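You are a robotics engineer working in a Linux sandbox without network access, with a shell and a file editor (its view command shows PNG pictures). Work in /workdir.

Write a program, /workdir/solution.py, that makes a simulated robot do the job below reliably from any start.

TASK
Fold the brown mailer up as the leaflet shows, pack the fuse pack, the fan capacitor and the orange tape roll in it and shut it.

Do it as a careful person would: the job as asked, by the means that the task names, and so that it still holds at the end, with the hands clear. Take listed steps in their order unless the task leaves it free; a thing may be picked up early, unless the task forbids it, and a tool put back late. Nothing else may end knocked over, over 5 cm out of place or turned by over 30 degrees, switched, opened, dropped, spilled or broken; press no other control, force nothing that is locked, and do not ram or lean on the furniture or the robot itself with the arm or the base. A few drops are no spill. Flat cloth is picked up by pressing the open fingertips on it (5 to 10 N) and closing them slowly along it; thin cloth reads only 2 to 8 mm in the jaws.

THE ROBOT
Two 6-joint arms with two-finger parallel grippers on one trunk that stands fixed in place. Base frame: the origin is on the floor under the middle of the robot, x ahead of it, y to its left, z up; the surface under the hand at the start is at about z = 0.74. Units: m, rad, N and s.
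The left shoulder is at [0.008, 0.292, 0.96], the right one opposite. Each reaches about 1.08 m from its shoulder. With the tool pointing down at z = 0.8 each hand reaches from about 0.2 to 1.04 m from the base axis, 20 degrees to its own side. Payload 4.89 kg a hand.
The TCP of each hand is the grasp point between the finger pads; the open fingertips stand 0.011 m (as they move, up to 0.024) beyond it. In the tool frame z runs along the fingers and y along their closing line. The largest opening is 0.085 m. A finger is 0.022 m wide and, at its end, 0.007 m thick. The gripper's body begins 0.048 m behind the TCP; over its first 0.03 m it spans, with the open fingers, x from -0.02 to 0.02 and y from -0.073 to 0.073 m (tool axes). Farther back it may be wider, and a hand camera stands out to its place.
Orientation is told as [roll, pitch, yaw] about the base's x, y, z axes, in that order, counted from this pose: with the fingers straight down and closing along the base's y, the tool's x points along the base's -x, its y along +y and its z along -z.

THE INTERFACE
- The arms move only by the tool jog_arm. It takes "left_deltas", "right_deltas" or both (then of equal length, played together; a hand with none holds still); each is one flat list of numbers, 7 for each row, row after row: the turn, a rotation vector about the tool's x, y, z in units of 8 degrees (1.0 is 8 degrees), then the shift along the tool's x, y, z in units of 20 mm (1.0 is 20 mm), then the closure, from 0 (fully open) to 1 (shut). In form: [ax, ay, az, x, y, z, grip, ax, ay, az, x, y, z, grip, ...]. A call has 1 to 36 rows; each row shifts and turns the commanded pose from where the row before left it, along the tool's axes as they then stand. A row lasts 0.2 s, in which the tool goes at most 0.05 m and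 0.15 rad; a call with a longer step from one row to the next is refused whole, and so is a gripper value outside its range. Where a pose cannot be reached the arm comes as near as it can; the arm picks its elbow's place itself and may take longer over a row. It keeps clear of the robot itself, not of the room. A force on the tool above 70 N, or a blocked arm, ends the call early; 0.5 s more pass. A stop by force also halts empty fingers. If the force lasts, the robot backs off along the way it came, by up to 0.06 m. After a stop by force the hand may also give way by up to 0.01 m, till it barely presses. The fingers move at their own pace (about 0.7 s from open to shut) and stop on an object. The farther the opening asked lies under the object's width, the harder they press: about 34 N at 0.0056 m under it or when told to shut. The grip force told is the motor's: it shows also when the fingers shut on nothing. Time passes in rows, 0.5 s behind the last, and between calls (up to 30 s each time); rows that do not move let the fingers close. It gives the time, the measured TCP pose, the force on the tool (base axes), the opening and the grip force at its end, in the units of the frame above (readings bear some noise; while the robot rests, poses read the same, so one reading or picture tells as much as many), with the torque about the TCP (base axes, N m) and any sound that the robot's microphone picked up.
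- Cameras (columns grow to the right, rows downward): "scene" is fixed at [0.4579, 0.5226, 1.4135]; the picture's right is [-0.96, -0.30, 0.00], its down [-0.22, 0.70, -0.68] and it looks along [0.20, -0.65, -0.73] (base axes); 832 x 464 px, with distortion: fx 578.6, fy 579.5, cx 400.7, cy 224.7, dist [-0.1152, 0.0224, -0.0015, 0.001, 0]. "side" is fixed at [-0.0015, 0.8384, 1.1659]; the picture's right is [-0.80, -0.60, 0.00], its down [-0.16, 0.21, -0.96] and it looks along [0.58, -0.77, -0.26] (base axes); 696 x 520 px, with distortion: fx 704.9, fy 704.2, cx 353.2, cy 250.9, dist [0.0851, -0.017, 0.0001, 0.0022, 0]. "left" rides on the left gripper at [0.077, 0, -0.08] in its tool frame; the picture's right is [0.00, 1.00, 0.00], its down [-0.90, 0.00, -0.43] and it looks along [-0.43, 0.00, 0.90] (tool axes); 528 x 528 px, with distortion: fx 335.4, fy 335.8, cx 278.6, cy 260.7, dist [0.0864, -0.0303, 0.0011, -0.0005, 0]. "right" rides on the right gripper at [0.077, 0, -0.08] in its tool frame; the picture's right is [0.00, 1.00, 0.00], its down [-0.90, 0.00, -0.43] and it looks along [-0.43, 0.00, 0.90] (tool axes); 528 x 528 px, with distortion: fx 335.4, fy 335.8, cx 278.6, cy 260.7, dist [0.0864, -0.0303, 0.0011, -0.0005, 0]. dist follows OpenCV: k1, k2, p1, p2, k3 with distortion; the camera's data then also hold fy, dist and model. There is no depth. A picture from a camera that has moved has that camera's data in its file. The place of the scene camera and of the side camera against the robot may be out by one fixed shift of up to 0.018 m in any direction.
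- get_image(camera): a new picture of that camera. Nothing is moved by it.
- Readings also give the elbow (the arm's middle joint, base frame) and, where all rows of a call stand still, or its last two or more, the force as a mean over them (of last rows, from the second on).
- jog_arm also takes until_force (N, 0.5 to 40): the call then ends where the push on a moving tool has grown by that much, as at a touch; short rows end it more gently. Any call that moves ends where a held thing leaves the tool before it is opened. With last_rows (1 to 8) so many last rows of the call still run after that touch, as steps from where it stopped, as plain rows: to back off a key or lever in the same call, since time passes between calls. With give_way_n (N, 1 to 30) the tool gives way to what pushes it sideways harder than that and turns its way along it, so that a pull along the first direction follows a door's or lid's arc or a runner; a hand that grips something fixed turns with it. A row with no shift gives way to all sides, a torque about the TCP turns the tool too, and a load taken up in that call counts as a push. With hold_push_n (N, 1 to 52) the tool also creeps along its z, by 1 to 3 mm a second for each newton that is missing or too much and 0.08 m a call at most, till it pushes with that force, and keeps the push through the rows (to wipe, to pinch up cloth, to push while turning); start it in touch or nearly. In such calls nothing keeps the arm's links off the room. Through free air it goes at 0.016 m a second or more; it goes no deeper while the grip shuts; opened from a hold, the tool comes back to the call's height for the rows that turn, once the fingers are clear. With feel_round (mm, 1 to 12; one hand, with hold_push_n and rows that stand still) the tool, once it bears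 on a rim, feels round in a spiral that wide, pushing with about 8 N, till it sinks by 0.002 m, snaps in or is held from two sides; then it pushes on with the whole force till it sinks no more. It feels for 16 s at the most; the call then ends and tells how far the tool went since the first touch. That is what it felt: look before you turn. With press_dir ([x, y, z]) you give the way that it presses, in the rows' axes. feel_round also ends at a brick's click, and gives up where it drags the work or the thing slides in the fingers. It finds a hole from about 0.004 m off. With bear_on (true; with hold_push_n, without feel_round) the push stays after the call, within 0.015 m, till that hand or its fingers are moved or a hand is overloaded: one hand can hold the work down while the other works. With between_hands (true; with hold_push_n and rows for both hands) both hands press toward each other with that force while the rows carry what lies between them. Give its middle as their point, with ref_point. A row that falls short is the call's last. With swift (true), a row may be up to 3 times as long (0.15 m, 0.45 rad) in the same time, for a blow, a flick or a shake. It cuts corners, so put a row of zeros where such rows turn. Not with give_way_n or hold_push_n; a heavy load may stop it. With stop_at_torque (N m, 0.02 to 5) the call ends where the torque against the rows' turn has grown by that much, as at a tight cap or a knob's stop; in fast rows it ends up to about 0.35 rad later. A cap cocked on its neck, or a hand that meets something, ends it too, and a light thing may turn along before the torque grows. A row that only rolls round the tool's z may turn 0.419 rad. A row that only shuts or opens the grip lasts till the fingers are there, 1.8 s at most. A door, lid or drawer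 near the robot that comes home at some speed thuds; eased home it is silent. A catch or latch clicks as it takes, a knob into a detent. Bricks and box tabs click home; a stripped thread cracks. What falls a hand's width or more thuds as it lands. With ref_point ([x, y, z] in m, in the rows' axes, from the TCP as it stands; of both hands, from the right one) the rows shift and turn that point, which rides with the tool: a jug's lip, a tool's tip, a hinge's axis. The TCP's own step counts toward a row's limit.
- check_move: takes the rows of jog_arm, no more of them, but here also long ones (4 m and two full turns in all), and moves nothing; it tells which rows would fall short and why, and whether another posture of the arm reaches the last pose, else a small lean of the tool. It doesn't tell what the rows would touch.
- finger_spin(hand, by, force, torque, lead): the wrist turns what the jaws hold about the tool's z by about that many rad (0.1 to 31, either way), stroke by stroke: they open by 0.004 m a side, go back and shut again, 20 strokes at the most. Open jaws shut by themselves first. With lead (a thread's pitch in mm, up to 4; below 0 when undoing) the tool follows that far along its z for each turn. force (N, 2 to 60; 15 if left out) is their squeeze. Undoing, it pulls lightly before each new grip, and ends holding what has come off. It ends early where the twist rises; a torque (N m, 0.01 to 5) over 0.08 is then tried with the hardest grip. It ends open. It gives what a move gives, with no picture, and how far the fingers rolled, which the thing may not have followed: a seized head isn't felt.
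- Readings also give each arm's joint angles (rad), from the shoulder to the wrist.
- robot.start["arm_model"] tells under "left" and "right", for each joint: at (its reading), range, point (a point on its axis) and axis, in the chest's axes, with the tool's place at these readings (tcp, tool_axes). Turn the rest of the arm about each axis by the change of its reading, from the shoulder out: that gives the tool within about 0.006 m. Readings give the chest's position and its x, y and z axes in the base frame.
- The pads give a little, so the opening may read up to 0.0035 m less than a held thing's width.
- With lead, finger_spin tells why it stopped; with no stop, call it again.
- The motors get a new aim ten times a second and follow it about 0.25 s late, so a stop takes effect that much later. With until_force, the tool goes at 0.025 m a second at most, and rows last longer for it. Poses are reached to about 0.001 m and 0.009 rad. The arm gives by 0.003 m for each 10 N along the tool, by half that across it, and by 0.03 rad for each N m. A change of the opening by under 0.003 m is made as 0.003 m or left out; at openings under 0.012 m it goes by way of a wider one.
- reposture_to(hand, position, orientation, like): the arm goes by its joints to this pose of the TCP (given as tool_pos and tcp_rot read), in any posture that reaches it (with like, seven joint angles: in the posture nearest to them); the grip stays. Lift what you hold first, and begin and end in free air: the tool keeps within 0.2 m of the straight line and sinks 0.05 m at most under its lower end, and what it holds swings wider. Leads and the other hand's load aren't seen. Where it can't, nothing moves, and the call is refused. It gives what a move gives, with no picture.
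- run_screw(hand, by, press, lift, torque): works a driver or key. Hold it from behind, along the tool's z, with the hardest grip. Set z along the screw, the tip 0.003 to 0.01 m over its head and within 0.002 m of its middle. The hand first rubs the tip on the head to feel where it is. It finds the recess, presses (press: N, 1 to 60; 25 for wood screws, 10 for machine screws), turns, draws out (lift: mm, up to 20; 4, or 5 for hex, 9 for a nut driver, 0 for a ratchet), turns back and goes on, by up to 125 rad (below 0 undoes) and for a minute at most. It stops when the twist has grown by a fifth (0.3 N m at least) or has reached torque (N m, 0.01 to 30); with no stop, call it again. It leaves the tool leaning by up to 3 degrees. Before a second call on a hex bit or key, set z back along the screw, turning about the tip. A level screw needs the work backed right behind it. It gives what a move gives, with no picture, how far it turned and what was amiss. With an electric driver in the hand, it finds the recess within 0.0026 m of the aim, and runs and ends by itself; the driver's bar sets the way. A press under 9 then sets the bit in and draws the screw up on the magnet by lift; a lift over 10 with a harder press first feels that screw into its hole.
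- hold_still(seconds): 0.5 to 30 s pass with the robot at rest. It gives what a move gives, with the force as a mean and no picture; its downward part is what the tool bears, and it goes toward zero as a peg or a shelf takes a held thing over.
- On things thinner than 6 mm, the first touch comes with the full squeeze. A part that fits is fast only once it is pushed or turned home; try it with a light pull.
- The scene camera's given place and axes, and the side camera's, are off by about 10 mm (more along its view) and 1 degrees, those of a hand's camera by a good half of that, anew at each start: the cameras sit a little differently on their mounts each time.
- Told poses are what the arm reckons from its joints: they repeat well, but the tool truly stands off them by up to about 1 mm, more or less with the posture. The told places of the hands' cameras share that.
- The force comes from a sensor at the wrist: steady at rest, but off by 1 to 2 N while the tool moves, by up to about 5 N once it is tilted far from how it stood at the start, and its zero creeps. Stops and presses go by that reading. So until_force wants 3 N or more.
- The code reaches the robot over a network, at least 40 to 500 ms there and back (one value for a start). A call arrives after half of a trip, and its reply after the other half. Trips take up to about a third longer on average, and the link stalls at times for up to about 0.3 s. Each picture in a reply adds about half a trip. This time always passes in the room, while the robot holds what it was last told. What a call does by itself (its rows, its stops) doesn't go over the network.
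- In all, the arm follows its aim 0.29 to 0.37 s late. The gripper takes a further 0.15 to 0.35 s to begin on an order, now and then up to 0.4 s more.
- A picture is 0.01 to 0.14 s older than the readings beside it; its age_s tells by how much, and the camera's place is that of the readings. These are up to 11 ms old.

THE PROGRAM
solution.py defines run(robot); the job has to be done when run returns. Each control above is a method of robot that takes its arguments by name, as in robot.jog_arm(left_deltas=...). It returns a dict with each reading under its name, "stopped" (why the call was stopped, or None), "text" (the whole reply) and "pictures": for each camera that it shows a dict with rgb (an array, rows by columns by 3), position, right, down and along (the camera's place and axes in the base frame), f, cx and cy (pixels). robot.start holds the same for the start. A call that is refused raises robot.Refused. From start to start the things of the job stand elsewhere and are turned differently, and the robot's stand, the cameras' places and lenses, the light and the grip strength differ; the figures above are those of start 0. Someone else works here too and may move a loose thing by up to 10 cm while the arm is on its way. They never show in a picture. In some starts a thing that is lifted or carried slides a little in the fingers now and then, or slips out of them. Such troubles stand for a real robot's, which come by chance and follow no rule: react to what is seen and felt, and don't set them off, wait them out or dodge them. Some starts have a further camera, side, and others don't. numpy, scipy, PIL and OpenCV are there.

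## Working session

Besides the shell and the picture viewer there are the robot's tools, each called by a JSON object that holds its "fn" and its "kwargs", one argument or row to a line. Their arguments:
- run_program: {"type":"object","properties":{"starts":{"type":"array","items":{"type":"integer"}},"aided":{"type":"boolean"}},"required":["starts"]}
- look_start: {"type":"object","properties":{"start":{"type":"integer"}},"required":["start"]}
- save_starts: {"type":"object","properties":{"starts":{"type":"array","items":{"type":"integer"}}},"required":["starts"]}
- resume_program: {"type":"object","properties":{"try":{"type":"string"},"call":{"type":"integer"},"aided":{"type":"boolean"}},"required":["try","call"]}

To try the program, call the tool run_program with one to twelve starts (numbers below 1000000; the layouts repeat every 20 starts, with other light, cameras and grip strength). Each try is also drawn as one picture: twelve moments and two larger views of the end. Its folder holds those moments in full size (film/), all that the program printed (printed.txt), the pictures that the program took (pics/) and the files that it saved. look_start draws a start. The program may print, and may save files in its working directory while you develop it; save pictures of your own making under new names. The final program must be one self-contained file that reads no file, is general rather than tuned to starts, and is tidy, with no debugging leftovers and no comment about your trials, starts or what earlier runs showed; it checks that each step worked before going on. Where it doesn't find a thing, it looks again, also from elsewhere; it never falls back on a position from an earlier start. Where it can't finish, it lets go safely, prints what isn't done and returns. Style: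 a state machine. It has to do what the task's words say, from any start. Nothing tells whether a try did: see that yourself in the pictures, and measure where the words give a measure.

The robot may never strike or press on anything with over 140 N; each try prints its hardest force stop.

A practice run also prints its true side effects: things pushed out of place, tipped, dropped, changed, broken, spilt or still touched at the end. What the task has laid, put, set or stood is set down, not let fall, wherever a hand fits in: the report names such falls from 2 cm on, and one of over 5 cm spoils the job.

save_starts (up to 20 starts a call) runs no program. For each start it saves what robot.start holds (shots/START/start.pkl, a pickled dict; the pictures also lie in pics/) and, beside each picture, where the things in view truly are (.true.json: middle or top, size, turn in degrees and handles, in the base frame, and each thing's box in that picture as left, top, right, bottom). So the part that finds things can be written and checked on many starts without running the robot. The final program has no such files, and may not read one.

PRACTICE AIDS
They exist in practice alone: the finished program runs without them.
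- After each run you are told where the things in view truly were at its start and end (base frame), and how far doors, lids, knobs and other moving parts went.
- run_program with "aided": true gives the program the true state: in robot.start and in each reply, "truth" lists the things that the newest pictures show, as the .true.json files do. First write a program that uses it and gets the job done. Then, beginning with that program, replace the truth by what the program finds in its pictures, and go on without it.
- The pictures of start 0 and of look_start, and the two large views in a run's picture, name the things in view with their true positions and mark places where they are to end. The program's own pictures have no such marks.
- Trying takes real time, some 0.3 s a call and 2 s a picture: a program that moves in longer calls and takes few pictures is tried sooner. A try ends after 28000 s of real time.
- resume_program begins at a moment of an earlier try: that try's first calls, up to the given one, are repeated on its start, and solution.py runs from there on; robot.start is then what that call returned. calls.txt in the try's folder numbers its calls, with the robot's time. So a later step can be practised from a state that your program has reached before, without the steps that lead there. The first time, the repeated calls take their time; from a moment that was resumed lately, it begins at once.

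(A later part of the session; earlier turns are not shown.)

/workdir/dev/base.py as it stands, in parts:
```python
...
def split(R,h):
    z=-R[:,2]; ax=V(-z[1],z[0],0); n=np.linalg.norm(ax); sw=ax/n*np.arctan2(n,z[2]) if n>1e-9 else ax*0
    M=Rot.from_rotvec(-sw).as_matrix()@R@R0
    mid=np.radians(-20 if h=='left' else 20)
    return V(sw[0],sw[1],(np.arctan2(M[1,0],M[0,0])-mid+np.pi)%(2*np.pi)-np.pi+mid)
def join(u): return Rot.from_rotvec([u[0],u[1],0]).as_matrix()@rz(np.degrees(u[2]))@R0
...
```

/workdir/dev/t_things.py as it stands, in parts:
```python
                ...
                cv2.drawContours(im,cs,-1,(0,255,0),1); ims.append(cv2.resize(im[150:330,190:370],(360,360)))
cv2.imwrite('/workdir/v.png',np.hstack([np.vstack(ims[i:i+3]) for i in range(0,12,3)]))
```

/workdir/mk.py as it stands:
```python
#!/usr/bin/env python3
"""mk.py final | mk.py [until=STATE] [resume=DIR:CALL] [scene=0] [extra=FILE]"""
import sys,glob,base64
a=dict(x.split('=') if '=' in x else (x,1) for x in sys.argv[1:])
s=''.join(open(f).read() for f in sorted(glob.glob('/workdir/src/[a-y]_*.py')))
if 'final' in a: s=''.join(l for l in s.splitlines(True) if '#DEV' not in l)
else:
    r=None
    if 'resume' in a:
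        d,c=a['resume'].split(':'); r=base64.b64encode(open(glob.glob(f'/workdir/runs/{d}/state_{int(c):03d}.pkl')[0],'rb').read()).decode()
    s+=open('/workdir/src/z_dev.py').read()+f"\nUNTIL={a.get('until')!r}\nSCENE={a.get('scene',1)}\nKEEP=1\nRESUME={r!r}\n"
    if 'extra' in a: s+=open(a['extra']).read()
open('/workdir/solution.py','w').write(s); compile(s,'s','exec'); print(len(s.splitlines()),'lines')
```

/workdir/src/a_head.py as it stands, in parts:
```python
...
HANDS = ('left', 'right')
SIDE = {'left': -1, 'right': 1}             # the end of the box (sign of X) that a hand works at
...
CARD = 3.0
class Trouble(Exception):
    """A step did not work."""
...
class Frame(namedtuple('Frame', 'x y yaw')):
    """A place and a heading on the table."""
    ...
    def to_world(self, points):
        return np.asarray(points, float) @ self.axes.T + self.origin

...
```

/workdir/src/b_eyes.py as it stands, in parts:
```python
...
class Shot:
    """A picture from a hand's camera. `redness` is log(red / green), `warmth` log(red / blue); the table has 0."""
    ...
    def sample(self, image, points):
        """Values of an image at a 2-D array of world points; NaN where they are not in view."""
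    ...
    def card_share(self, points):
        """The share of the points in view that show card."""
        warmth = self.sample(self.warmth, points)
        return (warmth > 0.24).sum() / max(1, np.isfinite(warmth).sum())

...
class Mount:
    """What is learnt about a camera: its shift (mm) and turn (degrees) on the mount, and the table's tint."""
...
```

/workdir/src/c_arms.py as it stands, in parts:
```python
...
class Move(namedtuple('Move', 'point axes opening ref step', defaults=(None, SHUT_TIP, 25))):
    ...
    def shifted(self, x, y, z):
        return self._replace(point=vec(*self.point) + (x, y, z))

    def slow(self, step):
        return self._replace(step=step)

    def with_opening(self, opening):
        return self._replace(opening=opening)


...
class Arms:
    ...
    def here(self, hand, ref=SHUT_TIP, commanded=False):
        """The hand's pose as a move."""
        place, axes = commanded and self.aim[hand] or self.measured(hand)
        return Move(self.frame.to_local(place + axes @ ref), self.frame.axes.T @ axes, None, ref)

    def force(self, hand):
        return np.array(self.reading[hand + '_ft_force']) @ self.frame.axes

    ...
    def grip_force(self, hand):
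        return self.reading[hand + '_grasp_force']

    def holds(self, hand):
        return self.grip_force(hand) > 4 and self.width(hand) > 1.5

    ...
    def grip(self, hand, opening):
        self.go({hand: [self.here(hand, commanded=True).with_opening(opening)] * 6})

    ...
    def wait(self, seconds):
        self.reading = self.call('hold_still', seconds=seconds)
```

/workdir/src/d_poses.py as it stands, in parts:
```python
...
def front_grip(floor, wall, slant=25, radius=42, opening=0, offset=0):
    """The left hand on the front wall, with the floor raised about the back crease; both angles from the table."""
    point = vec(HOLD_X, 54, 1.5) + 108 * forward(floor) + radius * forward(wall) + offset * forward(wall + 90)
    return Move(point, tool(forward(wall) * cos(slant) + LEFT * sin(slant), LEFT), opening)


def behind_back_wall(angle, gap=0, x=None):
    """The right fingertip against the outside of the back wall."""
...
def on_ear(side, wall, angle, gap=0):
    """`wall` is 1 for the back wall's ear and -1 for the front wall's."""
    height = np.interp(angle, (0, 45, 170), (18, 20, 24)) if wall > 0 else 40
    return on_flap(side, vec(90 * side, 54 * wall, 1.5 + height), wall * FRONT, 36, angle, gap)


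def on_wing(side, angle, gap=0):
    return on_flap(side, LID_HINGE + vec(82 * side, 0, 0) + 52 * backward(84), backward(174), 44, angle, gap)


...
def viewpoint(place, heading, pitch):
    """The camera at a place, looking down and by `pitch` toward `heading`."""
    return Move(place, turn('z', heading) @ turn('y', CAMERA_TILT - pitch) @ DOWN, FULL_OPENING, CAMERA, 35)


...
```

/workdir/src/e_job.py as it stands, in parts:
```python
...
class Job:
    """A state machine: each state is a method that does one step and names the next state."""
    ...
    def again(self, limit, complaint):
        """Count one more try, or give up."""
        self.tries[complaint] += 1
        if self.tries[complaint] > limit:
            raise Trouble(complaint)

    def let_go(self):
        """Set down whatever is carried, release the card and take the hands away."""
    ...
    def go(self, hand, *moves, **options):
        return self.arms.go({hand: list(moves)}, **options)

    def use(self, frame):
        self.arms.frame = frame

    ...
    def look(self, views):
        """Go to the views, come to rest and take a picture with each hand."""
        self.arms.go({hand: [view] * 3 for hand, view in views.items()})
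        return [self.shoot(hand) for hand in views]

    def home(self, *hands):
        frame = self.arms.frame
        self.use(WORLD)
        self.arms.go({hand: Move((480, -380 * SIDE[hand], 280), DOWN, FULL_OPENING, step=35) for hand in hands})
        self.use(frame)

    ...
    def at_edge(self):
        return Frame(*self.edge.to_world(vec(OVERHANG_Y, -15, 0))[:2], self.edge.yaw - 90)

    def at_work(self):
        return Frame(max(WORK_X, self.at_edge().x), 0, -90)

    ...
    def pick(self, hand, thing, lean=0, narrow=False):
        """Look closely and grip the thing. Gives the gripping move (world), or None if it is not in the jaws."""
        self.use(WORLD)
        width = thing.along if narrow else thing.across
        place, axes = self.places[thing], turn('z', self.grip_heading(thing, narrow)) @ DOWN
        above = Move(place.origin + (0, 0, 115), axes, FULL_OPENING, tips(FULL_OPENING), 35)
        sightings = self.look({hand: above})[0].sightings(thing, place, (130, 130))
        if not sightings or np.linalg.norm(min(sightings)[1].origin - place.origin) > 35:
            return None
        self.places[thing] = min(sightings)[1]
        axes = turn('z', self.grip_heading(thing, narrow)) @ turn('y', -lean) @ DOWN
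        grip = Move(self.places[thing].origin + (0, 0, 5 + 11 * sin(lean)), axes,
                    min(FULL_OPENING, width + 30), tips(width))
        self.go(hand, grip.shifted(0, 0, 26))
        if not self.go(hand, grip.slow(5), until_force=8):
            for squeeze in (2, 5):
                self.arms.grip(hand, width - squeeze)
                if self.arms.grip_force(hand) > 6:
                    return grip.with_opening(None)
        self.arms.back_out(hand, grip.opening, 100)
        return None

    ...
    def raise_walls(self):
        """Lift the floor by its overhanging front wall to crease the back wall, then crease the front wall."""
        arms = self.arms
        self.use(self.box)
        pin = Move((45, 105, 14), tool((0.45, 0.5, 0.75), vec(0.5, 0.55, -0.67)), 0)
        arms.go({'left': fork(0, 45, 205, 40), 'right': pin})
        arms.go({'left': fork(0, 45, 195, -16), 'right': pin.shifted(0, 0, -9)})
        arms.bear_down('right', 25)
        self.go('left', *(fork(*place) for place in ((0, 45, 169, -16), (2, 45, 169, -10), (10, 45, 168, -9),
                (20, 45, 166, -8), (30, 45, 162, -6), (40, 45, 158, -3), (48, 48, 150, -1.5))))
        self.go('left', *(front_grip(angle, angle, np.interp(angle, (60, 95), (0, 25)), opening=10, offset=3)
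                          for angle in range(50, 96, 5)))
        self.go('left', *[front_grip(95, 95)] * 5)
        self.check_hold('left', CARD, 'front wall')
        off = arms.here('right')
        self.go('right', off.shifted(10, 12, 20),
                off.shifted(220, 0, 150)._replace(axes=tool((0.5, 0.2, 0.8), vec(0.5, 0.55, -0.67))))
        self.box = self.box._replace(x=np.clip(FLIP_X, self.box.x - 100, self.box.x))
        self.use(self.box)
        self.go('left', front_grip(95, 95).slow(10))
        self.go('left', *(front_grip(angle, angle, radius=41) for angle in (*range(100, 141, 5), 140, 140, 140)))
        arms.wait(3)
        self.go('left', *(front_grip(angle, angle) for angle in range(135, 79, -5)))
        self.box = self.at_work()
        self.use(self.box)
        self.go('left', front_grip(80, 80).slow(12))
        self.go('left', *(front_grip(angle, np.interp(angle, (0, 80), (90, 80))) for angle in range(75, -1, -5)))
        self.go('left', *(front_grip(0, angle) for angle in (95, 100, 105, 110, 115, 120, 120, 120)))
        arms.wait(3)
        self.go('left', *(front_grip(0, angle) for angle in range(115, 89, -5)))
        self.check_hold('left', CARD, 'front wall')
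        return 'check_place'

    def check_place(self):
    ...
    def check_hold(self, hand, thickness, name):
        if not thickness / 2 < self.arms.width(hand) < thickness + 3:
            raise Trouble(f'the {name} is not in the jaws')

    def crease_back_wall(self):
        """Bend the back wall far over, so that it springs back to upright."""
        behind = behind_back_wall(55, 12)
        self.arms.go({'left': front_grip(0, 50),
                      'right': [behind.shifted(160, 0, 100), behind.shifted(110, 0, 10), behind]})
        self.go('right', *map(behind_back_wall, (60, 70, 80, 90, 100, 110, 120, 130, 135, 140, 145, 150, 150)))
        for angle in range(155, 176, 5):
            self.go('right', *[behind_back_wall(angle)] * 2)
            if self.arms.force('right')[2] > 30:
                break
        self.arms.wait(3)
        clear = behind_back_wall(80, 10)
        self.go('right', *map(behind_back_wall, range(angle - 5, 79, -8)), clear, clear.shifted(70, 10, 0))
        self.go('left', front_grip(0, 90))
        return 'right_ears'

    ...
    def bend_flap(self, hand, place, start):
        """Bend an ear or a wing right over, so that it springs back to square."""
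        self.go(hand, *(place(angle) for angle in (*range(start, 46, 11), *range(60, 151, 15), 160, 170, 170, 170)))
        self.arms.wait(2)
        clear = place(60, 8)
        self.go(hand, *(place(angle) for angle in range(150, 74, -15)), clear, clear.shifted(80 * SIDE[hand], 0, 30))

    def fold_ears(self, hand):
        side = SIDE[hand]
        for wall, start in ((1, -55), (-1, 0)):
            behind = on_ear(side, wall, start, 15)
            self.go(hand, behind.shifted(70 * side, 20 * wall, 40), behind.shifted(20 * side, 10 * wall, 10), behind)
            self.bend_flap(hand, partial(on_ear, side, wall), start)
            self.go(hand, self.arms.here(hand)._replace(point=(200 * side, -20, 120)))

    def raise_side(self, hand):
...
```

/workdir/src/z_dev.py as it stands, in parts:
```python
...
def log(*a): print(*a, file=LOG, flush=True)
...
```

```bash
cd /workdir; cp -r src /tmp/src_051; python3 - <<'E'
import re
p='src/e_job.py'; s=open(p).read()
def rep(a,b):
    global s
    assert s.count(a)==1,(a,s.count(a)); s=s.replace(a,b)
rep("""        self.go('left', *(front_grip(angle, angle) for angle in range(135, 79, -5)))
        self.box = self.at_work()
        self.use(self.box)
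        self.go('left', front_grip(80, 80).slow(12))
        self.go('left', *(front_grip(angle, np.interp(angle, (0, 80), (90, 80))) for angle in range(75, -1, -5)))
        self.go('left', *(front_grip(0, angle) for angle in (95, 100, 105, 110, 115, 120, 120, 120)))
        arms.wait(3)
        self.go('left', *(front_grip(0, angle) for angle in range(115, 89, -5)))
        self.check_hold('left', CARD, 'front wall')
        return 'check_place'
""","""        self.go('left', *(front_grip(angle, max(angle, 90 - angle / 8)) for angle in range(135, 14, -5)))
        self.check_hold('left', CARD, 'front wall')
        return 'crease_front_wall'

    def crease_front_wall(self):
        \"\"\"With the lid now off the table, take the box to its working place, and bend the front wall over there.\"\"\"
        self.box = self.at_work()
        self.use(self.box)
        self.go('left', *(front_grip(angle, 90 - angle / 8).slow(12) for angle in (15, 10, 5, 0)))
        self.go('left', *(front_grip(0, angle) for angle in (95, 100, 105, 110, 115, 120, 120, 120)))
        self.arms.wait(3)
        self.go('left', *(front_grip(0, angle) for angle in range(115, 89, -5)))
        self.check_hold('left', CARD, 'front wall')
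        return 'check_place'
""")
rep('''"""Lift the floor by its overhanging front wall to crease the back wall, then crease the front wall."""''',
    '''"""Lift the floor by its overhanging front wall and tip it right over, which creases the back wall."""''')
rep("""                break
        self.arms.wait(3)
        clear = behind_back_wall(80, 10)""","""                break
        self.arms.wait(3)
        if self.arms.force('right')[2] < 6:
            raise Trouble('the back wall was not felt')
        clear = behind_back_wall(80, 10)""")
rep("""        side = SIDE[hand]
        for wall, start in ((1, -55), (-1, 0)):
            behind = on_ear(side, wall, start, 15)
            self.go(hand, behind.shifted(70 * side, 20 * wall, 40), behind.shifted(20 * side, 10 * wall, 10), behind)
            self.bend_flap(hand, partial(on_ear, side, wall), start)
            self.go(hand, self.arms.here(hand)._replace(point=(200 * side, -20, 120)))
""","""        \"\"\"Fold both ears at one end, until neither is seen sticking out.\"\"\"
        side, walls = SIDE[hand], (1, -1)
        while walls:
            self.again(3, f'the {hand} ears did not stay folded')
            for wall in walls:
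                start = -55 if wall > 0 else 0
                behind = on_ear(side, wall, start, 15)
                self.go(hand, behind.shifted(70 * side, 20 * wall, 40), behind.shifted(20 * side, 10 * wall, 10), behind)
                self.bend_flap(hand, partial(on_ear, side, wall), start)
                aside = self.arms.here(hand).with_opening(0)._replace(point=(200 * side, -20, 120))
                self.go(hand, aside)
            shot = self.look({hand: viewpoint((225 * side, 0, 280), 90, 15)})[0]
            self.go(hand, aside)
            log('ears', [shot.card_share(self.box.to_world(flat_ear(side, wall))) for wall in walls])  #DEV
            walls = [wall for wall in walls if shot.card_share(self.box.to_world(flat_ear(side, wall))) > 0.6]
""")
rep("""            for squeeze in (2, 5):
                self.arms.grip(hand, width - squeeze)
                if self.arms.grip_force(hand) > 6:
""","""            for squeeze in (2, 5, 8):
                self.arms.grip(hand, width - squeeze)
                if self.arms.grip_force(hand) > 10:
""")
open(p,'w').write(s)
p='src/d_poses.py'; s=open(p).read()
rep("""def on_wing(side""",'''def flat_ear(side, wall):
    """Points on an ear that has not been folded."""
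    return np.array([[(side * x, 54 * wall, z) for x in range(108, 127, 3)] for z in range(48, 61, 3)])


def on_wing(side''')
open(p,'w').write(s)
E
./mk.py resume=051_start63:75 scene=1; awk 'length>120' src/[a-y]*.py | grep -v DEV; sed -n 70,78p runs/051_start63/calls.txt | cut -c1-100
```

```text
1497 lines
                self.go(hand, behind.shifted(70 * side, 20 * wall, 40), behind.shifted(20 * side, 10 * wall, 10), behind)
70 139.8 s jog_arm
71 143.4 s jog_arm
72 143.6 s get_image
73 150.2 s jog_arm
74 150.3 s get_image
75 154.6 s jog_arm
76 159.7 s jog_arm
77 161.2 s jog_arm
78 162.7 s jog_arm
```

```bash
cd /workdir; python3 - <<'E'
p='src/e_job.py'; s=open(p).read()
a="""            for wall in walls:
                start = -55 if wall > 0 else 0
                behind = on_ear(side, wall, start, 15)
                self.go(hand, behind.shifted(70 * side, 20 * wall, 40), behind.shifted(20 * side, 10 * wall, 10), behind)
                self.bend_flap(hand, partial(on_ear, side, wall), start)
                aside = self.arms.here(hand).with_opening(0)._replace(point=(200 * side, -20, 120))
                self.go(hand, aside)
            shot = self.look({hand: viewpoint((225 * side, 0, 280), 90, 15)})[0]
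            self.go(hand, aside)
"""
b="""            for wall in walls:
                self.fold_ear(hand, wall)
            aside = self.arms.here(hand).with_opening(0)
            shot = self.look({hand: viewpoint((225 * side, 0, 280), 90, 15)})[0]
            self.go(hand, aside)
"""
assert a in s; s=s.replace(a,b)
a="    def fold_ears(self, hand):\n"
b="""    def fold_ear(self, hand, wall):
        side, start = SIDE[hand], -55 if wall > 0 else 0
        behind = on_ear(side, wall, start, 15)
        self.go(hand, behind.shifted(70 * side, 20 * wall, 40), behind.shifted(20 * side, 10 * wall, 10), behind)
        self.bend_flap(hand, partial(on_ear, side, wall), start)
        self.go(hand, self.arms.here(hand)._replace(point=(200 * side, -20, 120)))

"""+a
s=s.replace(a,b); open(p,'w').write(s)
E
./mk.py resume=051_start63:75 scene=1
```

```text
1500 lines
```

{"fn": "resume_program", "kwargs": {
  "try": "runs/051_start63",
  "call": 75,
  "aided": true
}}

```text
start 63: the program ran to its end; ended at 716 s after 252 calls; force stops 0; side effects: none; picture: runs/052_start63/film.png
truly, at the start (base frame, m): brown mailer middle [0.502, -0.002, 0.741], turned -92.0 degrees; fuse pack middle [0.675, 0.303, 0.749], turned -14.0 degrees; brown mailer inside top [0.506, -0.003, 0.743], turned -92.0 degrees; fan capacitor middle [0.686, -0.216, 0.749], turned 53.0 degrees; orange tape roll middle [0.462, -0.308, 0.749], turned -75.0 degrees; brown mailer right inner wall middle [0.496, -0.211, 0.741], turned to 0.0 degrees (shut 90.0, open 0.0); brown mailer right wall top middle [0.497, -0.172, 0.741], turned to 0.0 degrees (shut 90.0, open 0.0); brown mailer left lid wing middle [0.684, 0.102, 0.741], turned to 0.0 degrees (shut 90.0,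 open 0.0); brown mailer right outer wall middle [0.498, -0.132, 0.741], turned to -0.0 degrees (shut 90.0, open 0.0); brown mailer right back ear middle [0.588, -0.119, 0.741], turned to 0.0 degrees (shut 90.0, open 0.0); brown mailer left back ear middle [0.594, 0.109, 0.741], turned to 0.0 degrees (shut 90.0, open 0.0); brown mailer left inner wall middle [0.508, 0.207, 0.741], turned to 0.0 degrees (shut 90.0, open 0.0); brown mailer left wall top middle [0.507, 0.167, 0.741], turned to 0.0 degrees (shut 90.0, open 0.0); brown mailer right lid wing middle [0.678, -0.117, 0.741], turned to 0.0 degrees (shut 90.0, open 0.0); brown mailer right front ear middle [0.41, -0.114, 0.741], turned to -0.0 degrees (shut 90.0, open 0.0); brown mailer left outer wall middle [0.506, 0.127, 0.741], turned to -0.0 degrees (shut 90.0, open 0.0)
truly, at the end (base frame, m): brown mailer middle [0.56, 0.001, 0.741], turned -90.0 degrees; fuse pack middle [0.585, 0.009, 0.752], turned -90.0 degrees; brown mailer inside top [0.564, 0.001, 0.743], turned -90.0 degrees; fan capacitor middle [0.536, 0.02, 0.752], turned 90.0 degrees; orange tape roll middle [0.536, -0.045, 0.752], turned -77.0 degrees; brown mailer left wall top middle [0.559, 0.091, 0.814], turned to 93.0 degrees (shut 90.0, open 0.0); brown mailer right wall top middle [0.56, -0.089, 0.814], turned to 91.8 degrees (shut 90.0, open 0.0); brown mailer left lid wing middle [0.561, 0.083, 0.786], turned to 89.2 degrees (shut 90.0, open 0.0); brown mailer right lid wing middle [0.562, -0.081, 0.786], turned to 89.4 degrees (shut 90.0, open 0.0); brown mailer left outer wall middle [0.559, 0.095, 0.778], turned to 89.7 degrees (shut 90.0, open 0.0); brown mailer right outer wall middle [0.56, -0.092, 0.778], turned to 89.6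 degrees (shut 90.0, open 0.0); brown mailer left inner wall middle [0.559, 0.087, 0.778], turned to 86.4 degrees (shut 90.0, open 0.0); brown mailer left front ear middle [0.529, 0.091, 0.777], turned to 90.0 degrees (shut 90.0, open 0.0); brown mailer right inner wall middle [0.56, -0.085, 0.778], turned to 87.7 degrees (shut 90.0, open 0.0); brown mailer right front ear middle [0.53, -0.089, 0.777], turned to 89.5 degrees (shut 90.0, open 0.0); brown mailer left back ear middle [0.588, 0.091, 0.776], turned to 90.0 degrees (shut 90.0, open 0.0)
truly, parts that move: brown mailer right inner wall turns from 90 (shut) to 0 (open) degrees: 0 at the start, 0 to 109.5 on the way, 87.7 at the end; brown mailer right wall top turns from 90 (shut) to 0 (open) degrees: 0 at the start, 0 to 98.5 on the way, 91.8 at the end; brown mailer left lid wing turns from 90 (shut) to 0 (open) degrees: 0 at the start, 0 to 156.7 on the way, 89.2 at the end; brown mailer right outer wall turns from 90 (shut) to 0 (open) degrees: -0 at the start, -0 to 90.5 on the way, 89.6 at the end; brown mailer right back ear turns from 90 (shut) to 0 (open) degrees: 0 at the start, -65 to 160.4 on the way, 89.5 at the end; brown mailer left back ear turns from 90 (shut) to 0 (open) degrees: 0 at the start, -65 to 167.4 on the way, 90 at the end; brown mailer left inner wall turns from 90 (shut) to 0 (open) degrees: 0 at the start, 0 to 109.9 on the way, 86.4 at the end; brown mailer left wall top turns from 90 (shut) to 0 (open) degrees: 0 at the start, 0 to 98.9 on the way, 93 at the end
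The mailer is folded, packed and shut.
```

```bash
cd /workdir; grep -E '^==|^ears|^wing|flaps|crease_|pick:10|in hand' runs/052_start63/log.txt | cut -c1-200 | head -60
```

```text
== raise_walls after call 75 box [438 -25 -92] edge [348 0 0]  |[0 0 2] y-0 t0 {'fuse': '[700 346 -2]', 'oran': '[429 -345 88]', 'fan ': '[689 -332 -2]'}  {} true 
== crease_front_wall after call 88 box [438 -25 -92] edge [348 0 0] F73 B63 |[0 2 16] y1 t15 {'fuse': '[700 346 -2]', 'oran': '[429 -345 88]', 'fan ': '[689 -332 -2]'}  {} true 
89 crease_front_wall:1063 l[-31 -54 44]e[-1 0 0]w3.2/25 F[1 -1 9][-1 2 0] F90 B63 |[0 0 1] y0 t0 
90 crease_front_wall:1064 l[-31 -33 38]e[-1 0 0]w3.2/26 F[1 1 5][-1 2 0] F120 B64 |[0 0 1] y0 t0 
92 crease_front_wall:1066 l[-31 -54 44]e[-1 0 0]w2.8/24 F[1 1 5][0 2 0] F90 B64 |[0 0 2] y0 t0 
== check_place after call 93 box [560 0 -90] edge [348 0 0] F90 B64 |[0 0 1] y0 t0 {'fuse': '[700 346 -2]', 'oran': '[429 -345 88]', 'fan ': '[689 -332 -2]'}  {} true 
flaps 46 [-0.0, -0.9, 0.0] 0.3629105516030222
== crease_back_wall after call 97 box [560 0 -90] edge [348 0 0] F90 B65 |[0 -1 2] y0 t0 {'fuse': '[700 346 -2]', 'oran': '[429 -345 88]', 'fan ': '[689 -332 -2]'}  {} true 
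98 crease_back_wall:1099 l[-31 -81 34]e[-1 0 0]w2.8/25 r[65 110 33]e[0 0 0]w0.0/24 F[2 -1 3][0 3 0] F50 B64 |[0 0 1] y0 t0 
99 crease_back_wall:1101 r[22 13 41]e[3 6 5]w0.0/24 F[-2 -10 5][7 14 9] F51 B140 L-8 rbe-6 |[-1 -4 1] y0 t0 
100 crease_back_wall:1103 r[21 10 39]e[3 7 8]w0.0/24 F[-1 -11 5][8 12 15] F51 B143 L-12 rbe-12 |[-1 -4 1] y0 t0 
101 crease_back_wall:1103 r[20 8 37]e[4 7 11]w0.0/20 F[-3 -10 4][11 9 22] F51 B146 L-16 rbe-19 |[-1 -4 1] y0 t0 
102 crease_back_wall:1103 r[20 6 35]e[5 7 13]w0.0/20 F[-1 -9 3][12 10 27] F51 B148 L-21 rbe-26 |[-1 -4 1] y0 t0 
103 crease_back_wall:1103 r[20 5 33]e[5 7 16]w0.0/20 F[-3 -8 3][13 8 33] F51 B151 L-24 rbe-33 |[-1 -4 1] y0 t0 
105 crease_back_wall:1110 r[126 96 55]e[1 0 0]w0.0/24 F[2 -1 3][-1 2 0] F50 B90 L-14 rbe-31 |[0 0 2] y0 t0 
106 crease_back_wall:1111 l[-31 -55 44]e[-1 -1 0]w2.8/25 F[1 0 5][-1 2 0] F90 B88 L-14 lbe-31 rbe-31 |[0 0 2] y0 t0 
== right_ears after call 107 box [560 0 -90] edge [348 0 0] F90 B88 L-14 lbe-31 rbe-31 |[0 0 2] y0 t0 {'fuse': '[700 346 -2]', 'oran': '[429 -345 88]', 'fan ': '[689 -332 -2]'}  {} true 
ears [np.float64(0.0), np.float64(0.0)]
== right_side after call 125 box [560 0 -90] edge [348 0 0] F90 B91 L-11 lbe-30 rfe96 |[-1 0 2] y0 t0 {'fuse': '[700 346 -2]', 'oran': '[429 -345 88]', 'fan ': '[689 -332 -2]'}  {} true 
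== left_ears after call 143 box [560 0 -90] edge [348 0 0] F90 B88 L-12 rfe90 rbe90 ro90 rt93 ri86 |[-1 0 2] y0 t0 {'fuse': '[700 346 -2]', 'oran': '[429 -345 88]', 'fan ': '[689 -332 -2]'}  {} true 
ears [np.float64(0.0), np.float64(0.0)]
== left_side after call 160 box [560 0 -90] edge [348 0 0] F90 B88 L-12 rfe90 rbe90 ro90 rt94 ri87 |[-1 0 2] y0 t0 {'fuse': '[700 346 -2]', 'oran': '[429 -345 88]', 'fan ': '[689 -332 -2]'}  {} true 
== pack after call 181 box [560 0 -90] edge [348 0 0] lfe90 lbe90 lo90 lt95 li85 rfe90 ro90 rt92 ri87 |[-1 0 2] y0 t0 {'fuse': '[700 346 -2]', 'oran': '[429 -345 88]', 'fan ': '[689 -332 -2]'}  {} tru
195 pick:1001 r[437 -345 31]e[-1 -1 0]w82.4/0 F[0 0 1][0 0 0] F90 B89 lfe90 lt95 rfe90 rbe90 ro90 rt92 ri87 |[0 -1 2] y-0 t0 
196 pick:1002 r[438 -344 5]e[0 0 0]w82.4/0 F[0 0 1][0 0 0] F90 B89 lfe90 lt95 rfe90 rbe90 ro90 rt92 ri87 |[0 -1 2] y-0 t0 
197 pick:1004 r[438 -344 2]e[0 0 0]w50.4/0 F[0 0 1][0 0 0] F90 B89 lfe90 lt95 rfe90 rbe90 ro90 rt92 ri87 |[0 -1 2] y-0 t0 
198 pick:1004 r[438 -344 2]e[0 0 0]w50.0/18 F[0 0 1][0 0 0] F90 B89 lfe90 lt95 rfe90 rbe90 ro90 rt92 ri87 |[0 -1 2] y-0 t0 
in hand orange tape roll 373 1
== pack after call 214 box [561 1 -90] edge [348 0 0] lfe90 lbe90 lo90 lt95 li85 rfe90 ro90 rt92 ri87 |[0 -1 2] y-0 t0 {'fan ': '[701 -330 0]', 'oran': '[438 -345 -45]', 'fuse': '[691 338 0]'} 55 {} t
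228 pick:1001 l[691 339 34]e[-1 0 0]w85.2/0 F[0 0 0][0 0 0] B89 L-12 lfe90 lbe90 lo90 lt95 li85 rt92 |[0 -1 2] y-0 t0 
229 pick:1002 l[692 338 7]e[0 0 -1]w85.2/0 F[0 0 1][0 0 0] F90 B89 L-12 lfe90 lbe90 lo90 lt95 li85 rt92 |[0 -1 2] y-0 t0 
230 pick:1004 l[694 339 2]e[1 0 -1]w69.6/3 F[0 0 0][0 0 0] F90 B89 L-12 lfe90 lbe90 lo90 lt95 li85 rt92 |[0 -1 2] y-0 t0 
231 pick:1004 l[694 339 2]e[1 0 0]w68.8/15 F[0 0 1][0 0 0] F90 B89 L-12 lfe90 lbe90 lo90 lt95 li85 rt92 |[0 -1 2] y-0 t0 
in hand fuse pack 402 0
== pack after call 243 box [561 1 -90] edge [348 0 0] lfe90 lbe90 lo90 lt95 li85 rfe90 ro90 rt92 ri87 |[0 -1 2] y-0 t0 {'fan ': '[704 -330 0]', 'fuse': '[692 338 0]'} 50 {} true {'fuse': '[-8 25 12]',
257 pick:1001 r[703 -332 31]e[0 0 0]w77.2/0 F[0 0 1][0 0 0] B89 L-12 lt95 rfe90 rbe90 ro90 rt92 ri87 |[0 -2 2] y-0 t0 
258 pick:1002 r[703 -332 4]e[0 0 -1]w77.2/0 F[0 0 1][0 0 -1] B89 L-12 lt95 rfe90 rbe90 ro90 rt92 ri87 |[0 -2 2] y-0 t0 
259 pick:1004 r[703 -332 2]e[0 0 -1]w46.8/17 F[0 0 1][0 0 -1] B89 L-12 lt95 rfe90 rbe90 ro90 rt92 ri87 |[0 -2 2] y-0 t0 
in hand fan capacitor 474 0
== pack after call 271 box [562 1 -90] edge [348 0 0] lfe90 lbe90 lo90 lt95 li85 rfe90 ro90 rt92 ri87 |[0 -2 1] y-0 t0 {'fan ': '[703 -332 0]'} 59 {} true {'fuse': '[-8 24 12]', 'fan ': '[-19 -24 12]'
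== wings after call 276 box [561 1 -90] edge [348 0 0] lfe90 lbe90 lo90 lt95 li85 rfe90 ro90 rt92 ri87 |[0 -1 1] y-0 t0 {'fan ': '[703 -332 0]'} 56 {} true {'fuse': '[-8 25 12]', 'fan ': '[-19 -23 12]
wing 0.0
wing 0.0
== tuck after call 298 box [561 1 -90] edge [348 0 0] F90 B89 L-15 lfe90 lbe90 lo90 lt94 li86 lw89 ri88 rw89 |[0 -1 2] y-0 t0 {'fan ': '[703 -332 0]'} 56 {} true 
== shut after call 306 box [561 1 -90] edge [348 0 0] F90 B91 L-10 T51 lfe90 lbe90 lo90 lt93 li86 lw89 rw89 |[0 -1 1] y-0 t0 {'fan ': '[703 -332 0]'} 56 {} true 
== check_lid after call 323 box [561 1 -90] edge [348 0 0] lfe90 lbe90 lo90 lt93 li86 lw89 rfe90 ro90 rt92 ri88 rw89 |[0 -1 1] y-0 t0 {'fan ': '[703 -332 0]'} 56 {} true 
== end 327 lfe90 lbe90 lo90 lt93 li86 lw89 rfe90 ro90 rt92 ri88 rw89 |[0 -1 1] y-0 t0
```

```bash
cd /workdir; cat > dev/t_ear.py <<'E'
import pickle,sys,re,numpy as np,cv2
src=''.join(open(f'/workdir/src/{n}.py').read() for n in ('a_head','b_eyes','c_arms','d_poses')); exec(src)
ims=[]
for r in sys.argv[1:]:
    L=open(r+'/log.txt').read().split('\n')
    for i,l in enumerate(L):
        if l.startswith('ears'):
            n=int([x for x in L[:i] if ' pic ' in x][-1].split()[0])
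            c,p,t,m,b=pickle.load(open(f'{r}/pic_{n:03d}.pkl','rb')); M=Mount(); M.__dict__.update(m); s=Shot(p,M); im=p['rgb'][:,:,::-1].copy()
            rr,cc=np.indices(s.light.shape).astype(np.float32)
            for w in (1,-1):
                P=Frame(*b).to_world(flat_ear(SIDE[c],w))
                for u,v in zip(s.sample(cc,P).ravel(),s.sample(rr,P).ravel()):
                    if np.isfinite(u): im[int(v),int(u)]=(0,0,255)
            cv2.putText(im,r[-3:]+l[4:],(5,25),0,0.6,(0,255,255),2); ims.append(cv2.resize(im,(528,528))[:400])
while len(ims)%4 and len(ims)>2: ims.append(0*ims[0])
k=min(4,len(ims)); cv2.imwrite('/workdir/v.png',np.vstack([np.hstack(ims[i:i+k]) for i in range(0,len(ims),k)]))
E
python3 dev/t_ear.py runs/052_start63
```

```text
(no output)
```

View /workdir/v.png

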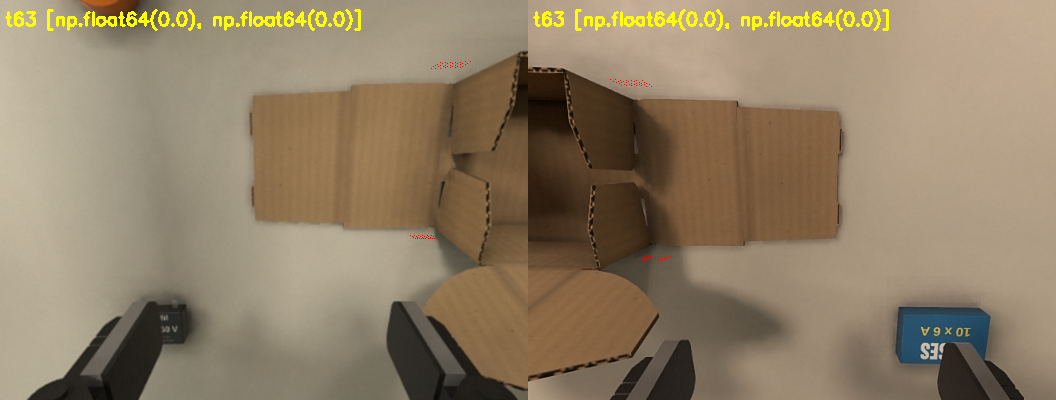

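```bash
cd /workdir; sed -i "s/log('ears', \[shot.card_share(self.box.to_world(flat_ear(side, wall))) for/log('ears', [float(shot.card_share(self.box.to_world(flat_ear(side, wall)))) for/" src/e_job.py; cat > dev/x_ear.py <<'E'
_f = Job.fold_ear
def fold_ear(j, hand, wall):
    if j.tries[f'the {hand} ears did not stay folded'] > 1: _f(j, hand, wall)
    else: j.go(hand, on_ear(SIDE[hand], -1, 0, 15)._replace(point=(200 * SIDE[hand], -20, 120)))
Job.fold_ear = fold_ear
E
./mk.py resume=052_start63:107 scene=1 until=left_side extra=dev/x_ear.py; sed -n 104,109p runs/052_start63/calls.txt
```

```text
1505 lines
104 227.1 s hold_still
105 231.2 s jog_arm
106 233.3 s jog_arm
107 233.4 s get_image
108 236.8 s jog_arm
109 241.9 s jog_arm
```

{"fn": "resume_program", "kwargs": {
  "try": "runs/052_start63",
  "call": 107,
  "aided": true
}}

```text
start 63: the program ran to its end; ended at 382 s after 64 calls; force stops 0; side effects: pk box right side is still touched; pk box right inner is still touched; picture: runs/053_start63/film.png
truly, at the start (base frame, m): brown mailer middle [0.502, -0.002, 0.741], turned -92.0 degrees; fuse pack middle [0.675, 0.303, 0.749], turned -14.0 degrees; brown mailer inside top [0.506, -0.003, 0.743], turned -92.0 degrees; fan capacitor middle [0.686, -0.216, 0.749], turned 53.0 degrees; orange tape roll middle [0.462, -0.308, 0.749], turned -75.0 degrees; brown mailer right inner wall middle [0.496, -0.211, 0.741], turned to 0.0 degrees (shut 90.0, open 0.0); brown mailer right wall top middle [0.497, -0.172, 0.741], turned to 0.0 degrees (shut 90.0, open 0.0); brown mailer left lid wing middle [0.684, 0.102, 0.741], turned to 0.0 degrees (shut 90.0, open 0.0); brown mailer right outer wall middle [0.498, -0.132, 0.741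], turned to -0.0 degrees (shut 90.0, open 0.0); brown mailer right back ear middle [0.588, -0.119, 0.741], turned to 0.0 degrees (shut 90.0, open 0.0); brown mailer left back ear middle [0.594, 0.109, 0.741], turned to 0.0 degrees (shut 90.0, open 0.0); brown mailer left inner wall middle [0.508, 0.207, 0.741], turned to 0.0 degrees (shut 90.0, open 0.0); brown mailer left wall top middle [0.507, 0.167, 0.741], turned to 0.0 degrees (shut 90.0, open 0.0); brown mailer right lid wing middle [0.678, -0.117, 0.741], turned to 0.0 degrees (shut 90.0, open 0.0); brown mailer right front ear middle [0.41, -0.114, 0.741], turned to -0.0 degrees (shut 90.0, open 0.0); brown mailer left outer wall middle [0.506, 0.127, 0.741], turned to -0.0 degrees (shut 90.0, open 0.0)
truly, at the end (base frame, m): brown mailer middle [0.56, 0.001, 0.742], turned -90.0 degrees; fuse pack middle [0.691, 0.338, 0.749], turned -90.0 degrees; brown mailer inside top [0.564, 0.001, 0.743], turned -90.0 degrees; fan capacitor middle [0.7, -0.332, 0.749], turned 91.0 degrees; orange tape roll middle [0.438, -0.344, 0.749], turned -75.0 degrees; brown mailer right wall top middle [0.56, -0.089, 0.814], turned to 93.7 degrees (shut 90.0, open 0.0); brown mailer right outer wall middle [0.56, -0.092, 0.778], turned to 89.7 degrees (shut 90.0, open 0.0); brown mailer right inner wall middle [0.56, -0.086, 0.778], turned to 86.7 degrees (shut 90.0, open 0.0); brown mailer right front ear middle [0.53, -0.089, 0.777], turned to 89.5 degrees (shut 90.0, open 0.0); brown mailer right back ear middle [0.591, -0.089, 0.777], turned to 89.5 degrees (shut 90.0, open 0.0); brown mailer right lid wing middle [0.628, -0.108, 0.865], turned to 0.2 degrees (shut 90.0, open 0.0); brown mailer front wall middle [0.506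, 0.001, 0.778], turned to 89.9 degrees (shut 90.0, open 0.0); brown mailer back wall middle [0.615, 0.001, 0.778], turned to 88.5 degrees (shut 90.0, open 0.0); brown mailer lid middle [0.628, 0.001, 0.866], turned to -11.9 degrees (shut 90.0, open 0.0); brown mailer left inner wall middle [0.559, 0.21, 0.742], turned to 0.2 degrees (shut 90.0, open 0.0); brown mailer left lid wing middle [0.627, 0.111, 0.865], turned to 0.0 degrees (shut 90.0, open 0.0)
truly, parts that move: brown mailer right inner wall turns from 90 (shut) to 0 (open) degrees: 0 at the start, 0 to 109.5 on the way, 86.7 at the end; brown mailer right wall top turns from 90 (shut) to 0 (open) degrees: 0 at the start, 0 to 98.3 on the way, 93.7 at the end; brown mailer left lid wing turns from 90 (shut) to 0 (open) degrees: 0 at the start, 0 to 0 on the way, 0 at the end; brown mailer right outer wall turns from 90 (shut) to 0 (open) degrees: -0 at the start, -0 to 90.5 on the way, 89.7 at the end; brown mailer right back ear turns from 90 (shut) to 0 (open) degrees: 0 at the start, -65 to 160.3 on the way, 89.5 at the end; brown mailer left back ear turns from 90 (shut) to 0 (open) degrees: 0 at the start, -65 to 168.4 on the way, 95.8 at the end; brown mailer left inner wall turns from 90 (shut) to 0 (open) degrees: 0 at the start, 0 to 0.2 on the way, 0.2 at the end; brown mailer left wall top turns from 90 (shut) to 0 (open) degrees: 0 at the start, 0 to 0.3 on the way, 0.3 at the end
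dev stop
```

```bash
cd /workdir; grep -E '^ears' runs/053_start63/log.txt;  python3 dev/t_ear.py runs/053_start63
```

```text
ears [0.9428571428571428, 1.0]
ears [0.0, 0.0]
ears [1.0, 1.0]
ears [0.0, 0.0]
```

View /workdir/v.png

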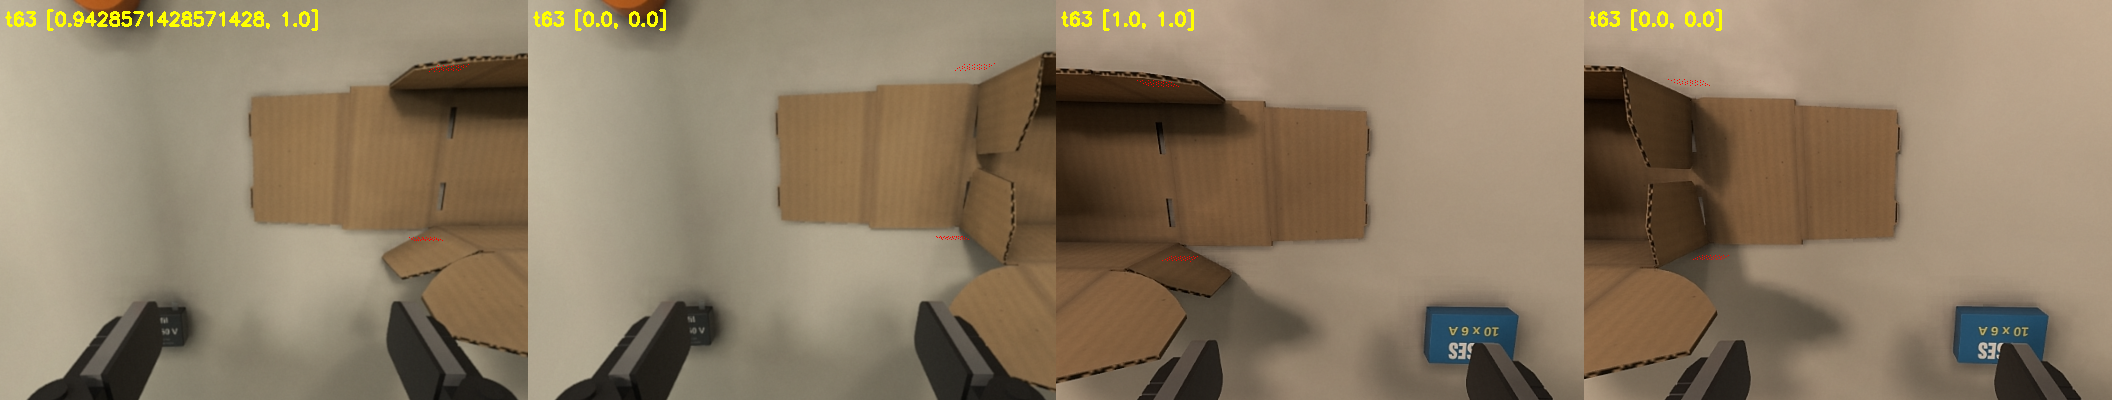

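```bash
cd /workdir; python3 - <<'E'
import cv2,numpy as np
a=cv2.imread('start0/pics/000_side.png'); b=cv2.imread('start0/pics/000_scene.png'); print(a.shape,b.shape)
cv2.imwrite('v.png',np.hstack([a,cv2.copyMakeBorder(b,0,56,0,0,0)]))
E
ls pics | head
```

```text
(520, 696, 3) (464, 832, 3)
```

View /workdir/v.png

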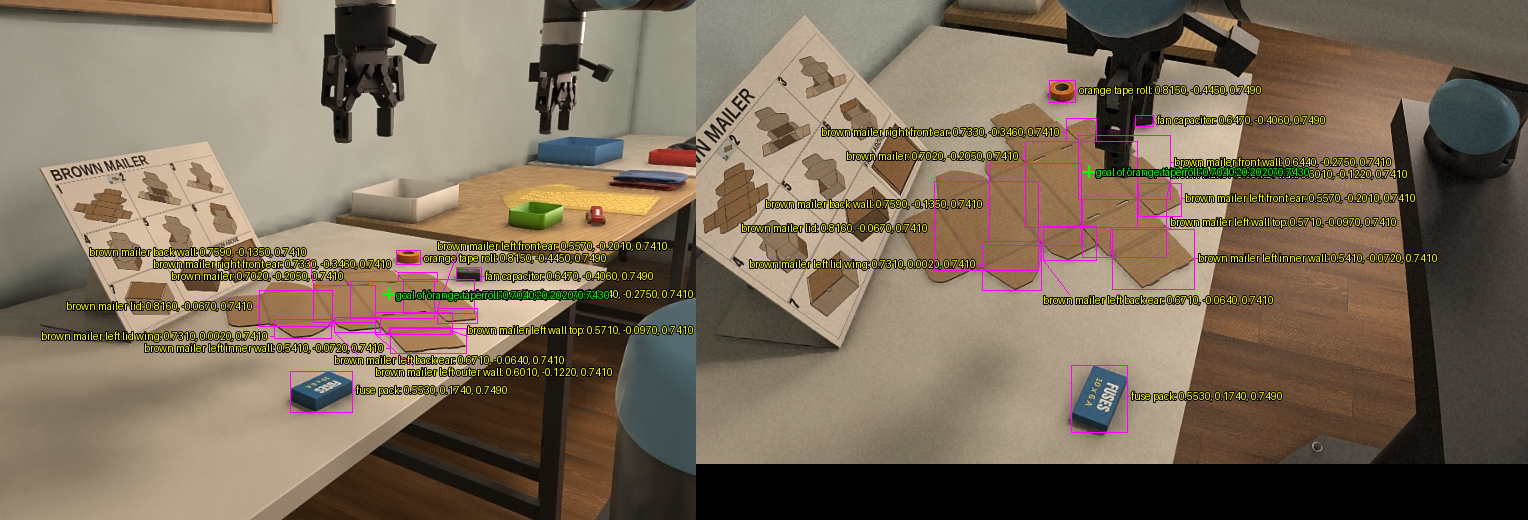

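```bash
cd /workdir; python3 - <<'E'
p='src/e_job.py'; s=open(p).read()
a="""        self.go('left', *[front_grip(95, 95)] * 5)
        self.check_hold('left', CARD, 'front wall')
"""
b="""        self.go('left', *[front_grip(95, 95)] * 5)
        if not arms.holds('left'):
            self.again(2, 'the front wall could not be taken')
            self.let_go()
            return 'survey'
"""
assert a in s; s=s.replace(a,b); open(p,'w').write(s)
E
cat > dev/x_miss.py <<'E'
_s = Job.slide
def slide(j):
    if j.tries['x']: return _s(j)
    j.tries['x'] = 1; j.box = j.at_edge(); j.home(*HANDS); return 'raise_walls'
Job.slide = slide
E
./mk.py resume=051_start63:55 scene=0 until=right_ears extra=dev/x_miss.py
```

```text
1508 lines
```

{"fn": "resume_program", "kwargs": {
  "try": "runs/051_start63",
  "call": 55,
  "aided": true
}}

```text
start 63: the program ran to its end; ended at 280 s after 69 calls; force stops 0; side effects: pk box front is still touched; picture: runs/054_start63/film.png
truly, at the start (base frame, m): brown mailer middle [0.502, -0.002, 0.741], turned -92.0 degrees; fuse pack middle [0.675, 0.303, 0.749], turned -14.0 degrees; brown mailer inside top [0.506, -0.003, 0.743], turned -92.0 degrees; fan capacitor middle [0.686, -0.216, 0.749], turned 53.0 degrees; orange tape roll middle [0.462, -0.308, 0.749], turned -75.0 degrees; brown mailer right inner wall middle [0.496, -0.211, 0.741], turned to 0.0 degrees (shut 90.0, open 0.0); brown mailer right wall top middle [0.497, -0.172, 0.741], turned to 0.0 degrees (shut 90.0, open 0.0); brown mailer left lid wing middle [0.684, 0.102, 0.741], turned to 0.0 degrees (shut 90.0, open 0.0); brown mailer right outer wall middle [0.498, -0.132, 0.741], turned to -0.0 degrees (shut 90.0, open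 0.0); brown mailer right back ear middle [0.588, -0.119, 0.741], turned to 0.0 degrees (shut 90.0, open 0.0); brown mailer left back ear middle [0.594, 0.109, 0.741], turned to 0.0 degrees (shut 90.0, open 0.0); brown mailer left inner wall middle [0.508, 0.207, 0.741], turned to 0.0 degrees (shut 90.0, open 0.0); brown mailer left wall top middle [0.507, 0.167, 0.741], turned to 0.0 degrees (shut 90.0, open 0.0); brown mailer right lid wing middle [0.678, -0.117, 0.741], turned to 0.0 degrees (shut 90.0, open 0.0); brown mailer right front ear middle [0.41, -0.114, 0.741], turned to -0.0 degrees (shut 90.0, open 0.0); brown mailer left outer wall middle [0.506, 0.127, 0.741], turned to -0.0 degrees (shut 90.0, open 0.0)
truly, at the end (base frame, m): brown mailer middle [0.56, 0.0, 0.742], turned -90.0 degrees; fuse pack middle [0.691, 0.338, 0.749], turned -90.0 degrees; brown mailer inside top [0.564, 0.0, 0.743], turned -90.0 degrees; fan capacitor middle [0.7, -0.332, 0.749], turned 91.0 degrees; orange tape roll middle [0.438, -0.344, 0.749], turned -75.0 degrees; brown mailer front wall middle [0.506, 0.0, 0.778], turned to 89.8 degrees (shut 90.0, open 0.0); brown mailer right back ear middle [0.628, -0.11, 0.776], turned to -32.4 degrees (shut 90.0, open 0.0); brown mailer right lid wing middle [0.631, -0.109, 0.864], turned to 0.1 degrees (shut 90.0, open 0.0); brown mailer left front ear middle [0.506, 0.114, 0.777], turned to 0.0 degrees (shut 90.0, open 0.0); brown mailer back wall middle [0.615, 0.0, 0.778], turned to 88.1 degrees (shut 90.0, open 0.0); brown mailer left outer wall middle [0.56, 0.13, 0.742], turned to 0.0 degrees (shut 90.0, open 0.0); brown mailer right outer wall middle [0.56, -0.13, 0.742], turned to 0.0 degrees (shut 90.0, open 0.0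); brown mailer right wall top middle [0.56, -0.17, 0.742], turned to 0.0 degrees (shut 90.0, open 0.0); brown mailer left back ear middle [0.628, 0.11, 0.776], turned to -32.4 degrees (shut 90.0, open 0.0); brown mailer lid middle [0.632, 0.0, 0.865], turned to -14.8 degrees (shut 90.0, open 0.0); brown mailer right inner wall middle [0.56, -0.209, 0.742], turned to -0.0 degrees (shut 90.0, open 0.0)
truly, parts that move: brown mailer right inner wall turns from 90 (shut) to 0 (open) degrees: 0 at the start, 0 to 0 on the way, -0 at the end; brown mailer right wall top turns from 90 (shut) to 0 (open) degrees: 0 at the start, 0 to 0 on the way, 0 at the end; brown mailer left lid wing turns from 90 (shut) to 0 (open) degrees: 0 at the start, 0 to 0 on the way, 0 at the end; brown mailer right outer wall turns from 90 (shut) to 0 (open) degrees: -0 at the start, -0 to 0.2 on the way, 0 at the end; brown mailer right back ear turns from 90 (shut) to 0 (open) degrees: 0 at the start, -67.4 to 0.1 on the way, -32.4 at the end; brown mailer left back ear turns from 90 (shut) to 0 (open) degrees: 0 at the start, -67.4 to 0 on the way, -32.4 at the end; brown mailer left inner wall turns from 90 (shut) to 0 (open) degrees: 0 at the start, 0 to 0 on the way, 0 at the end; brown mailer left wall top turns from 90 (shut) to 0 (open) degrees: 0 at the start, 0 to 0 on the way, 0 at the end
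dev stop
```

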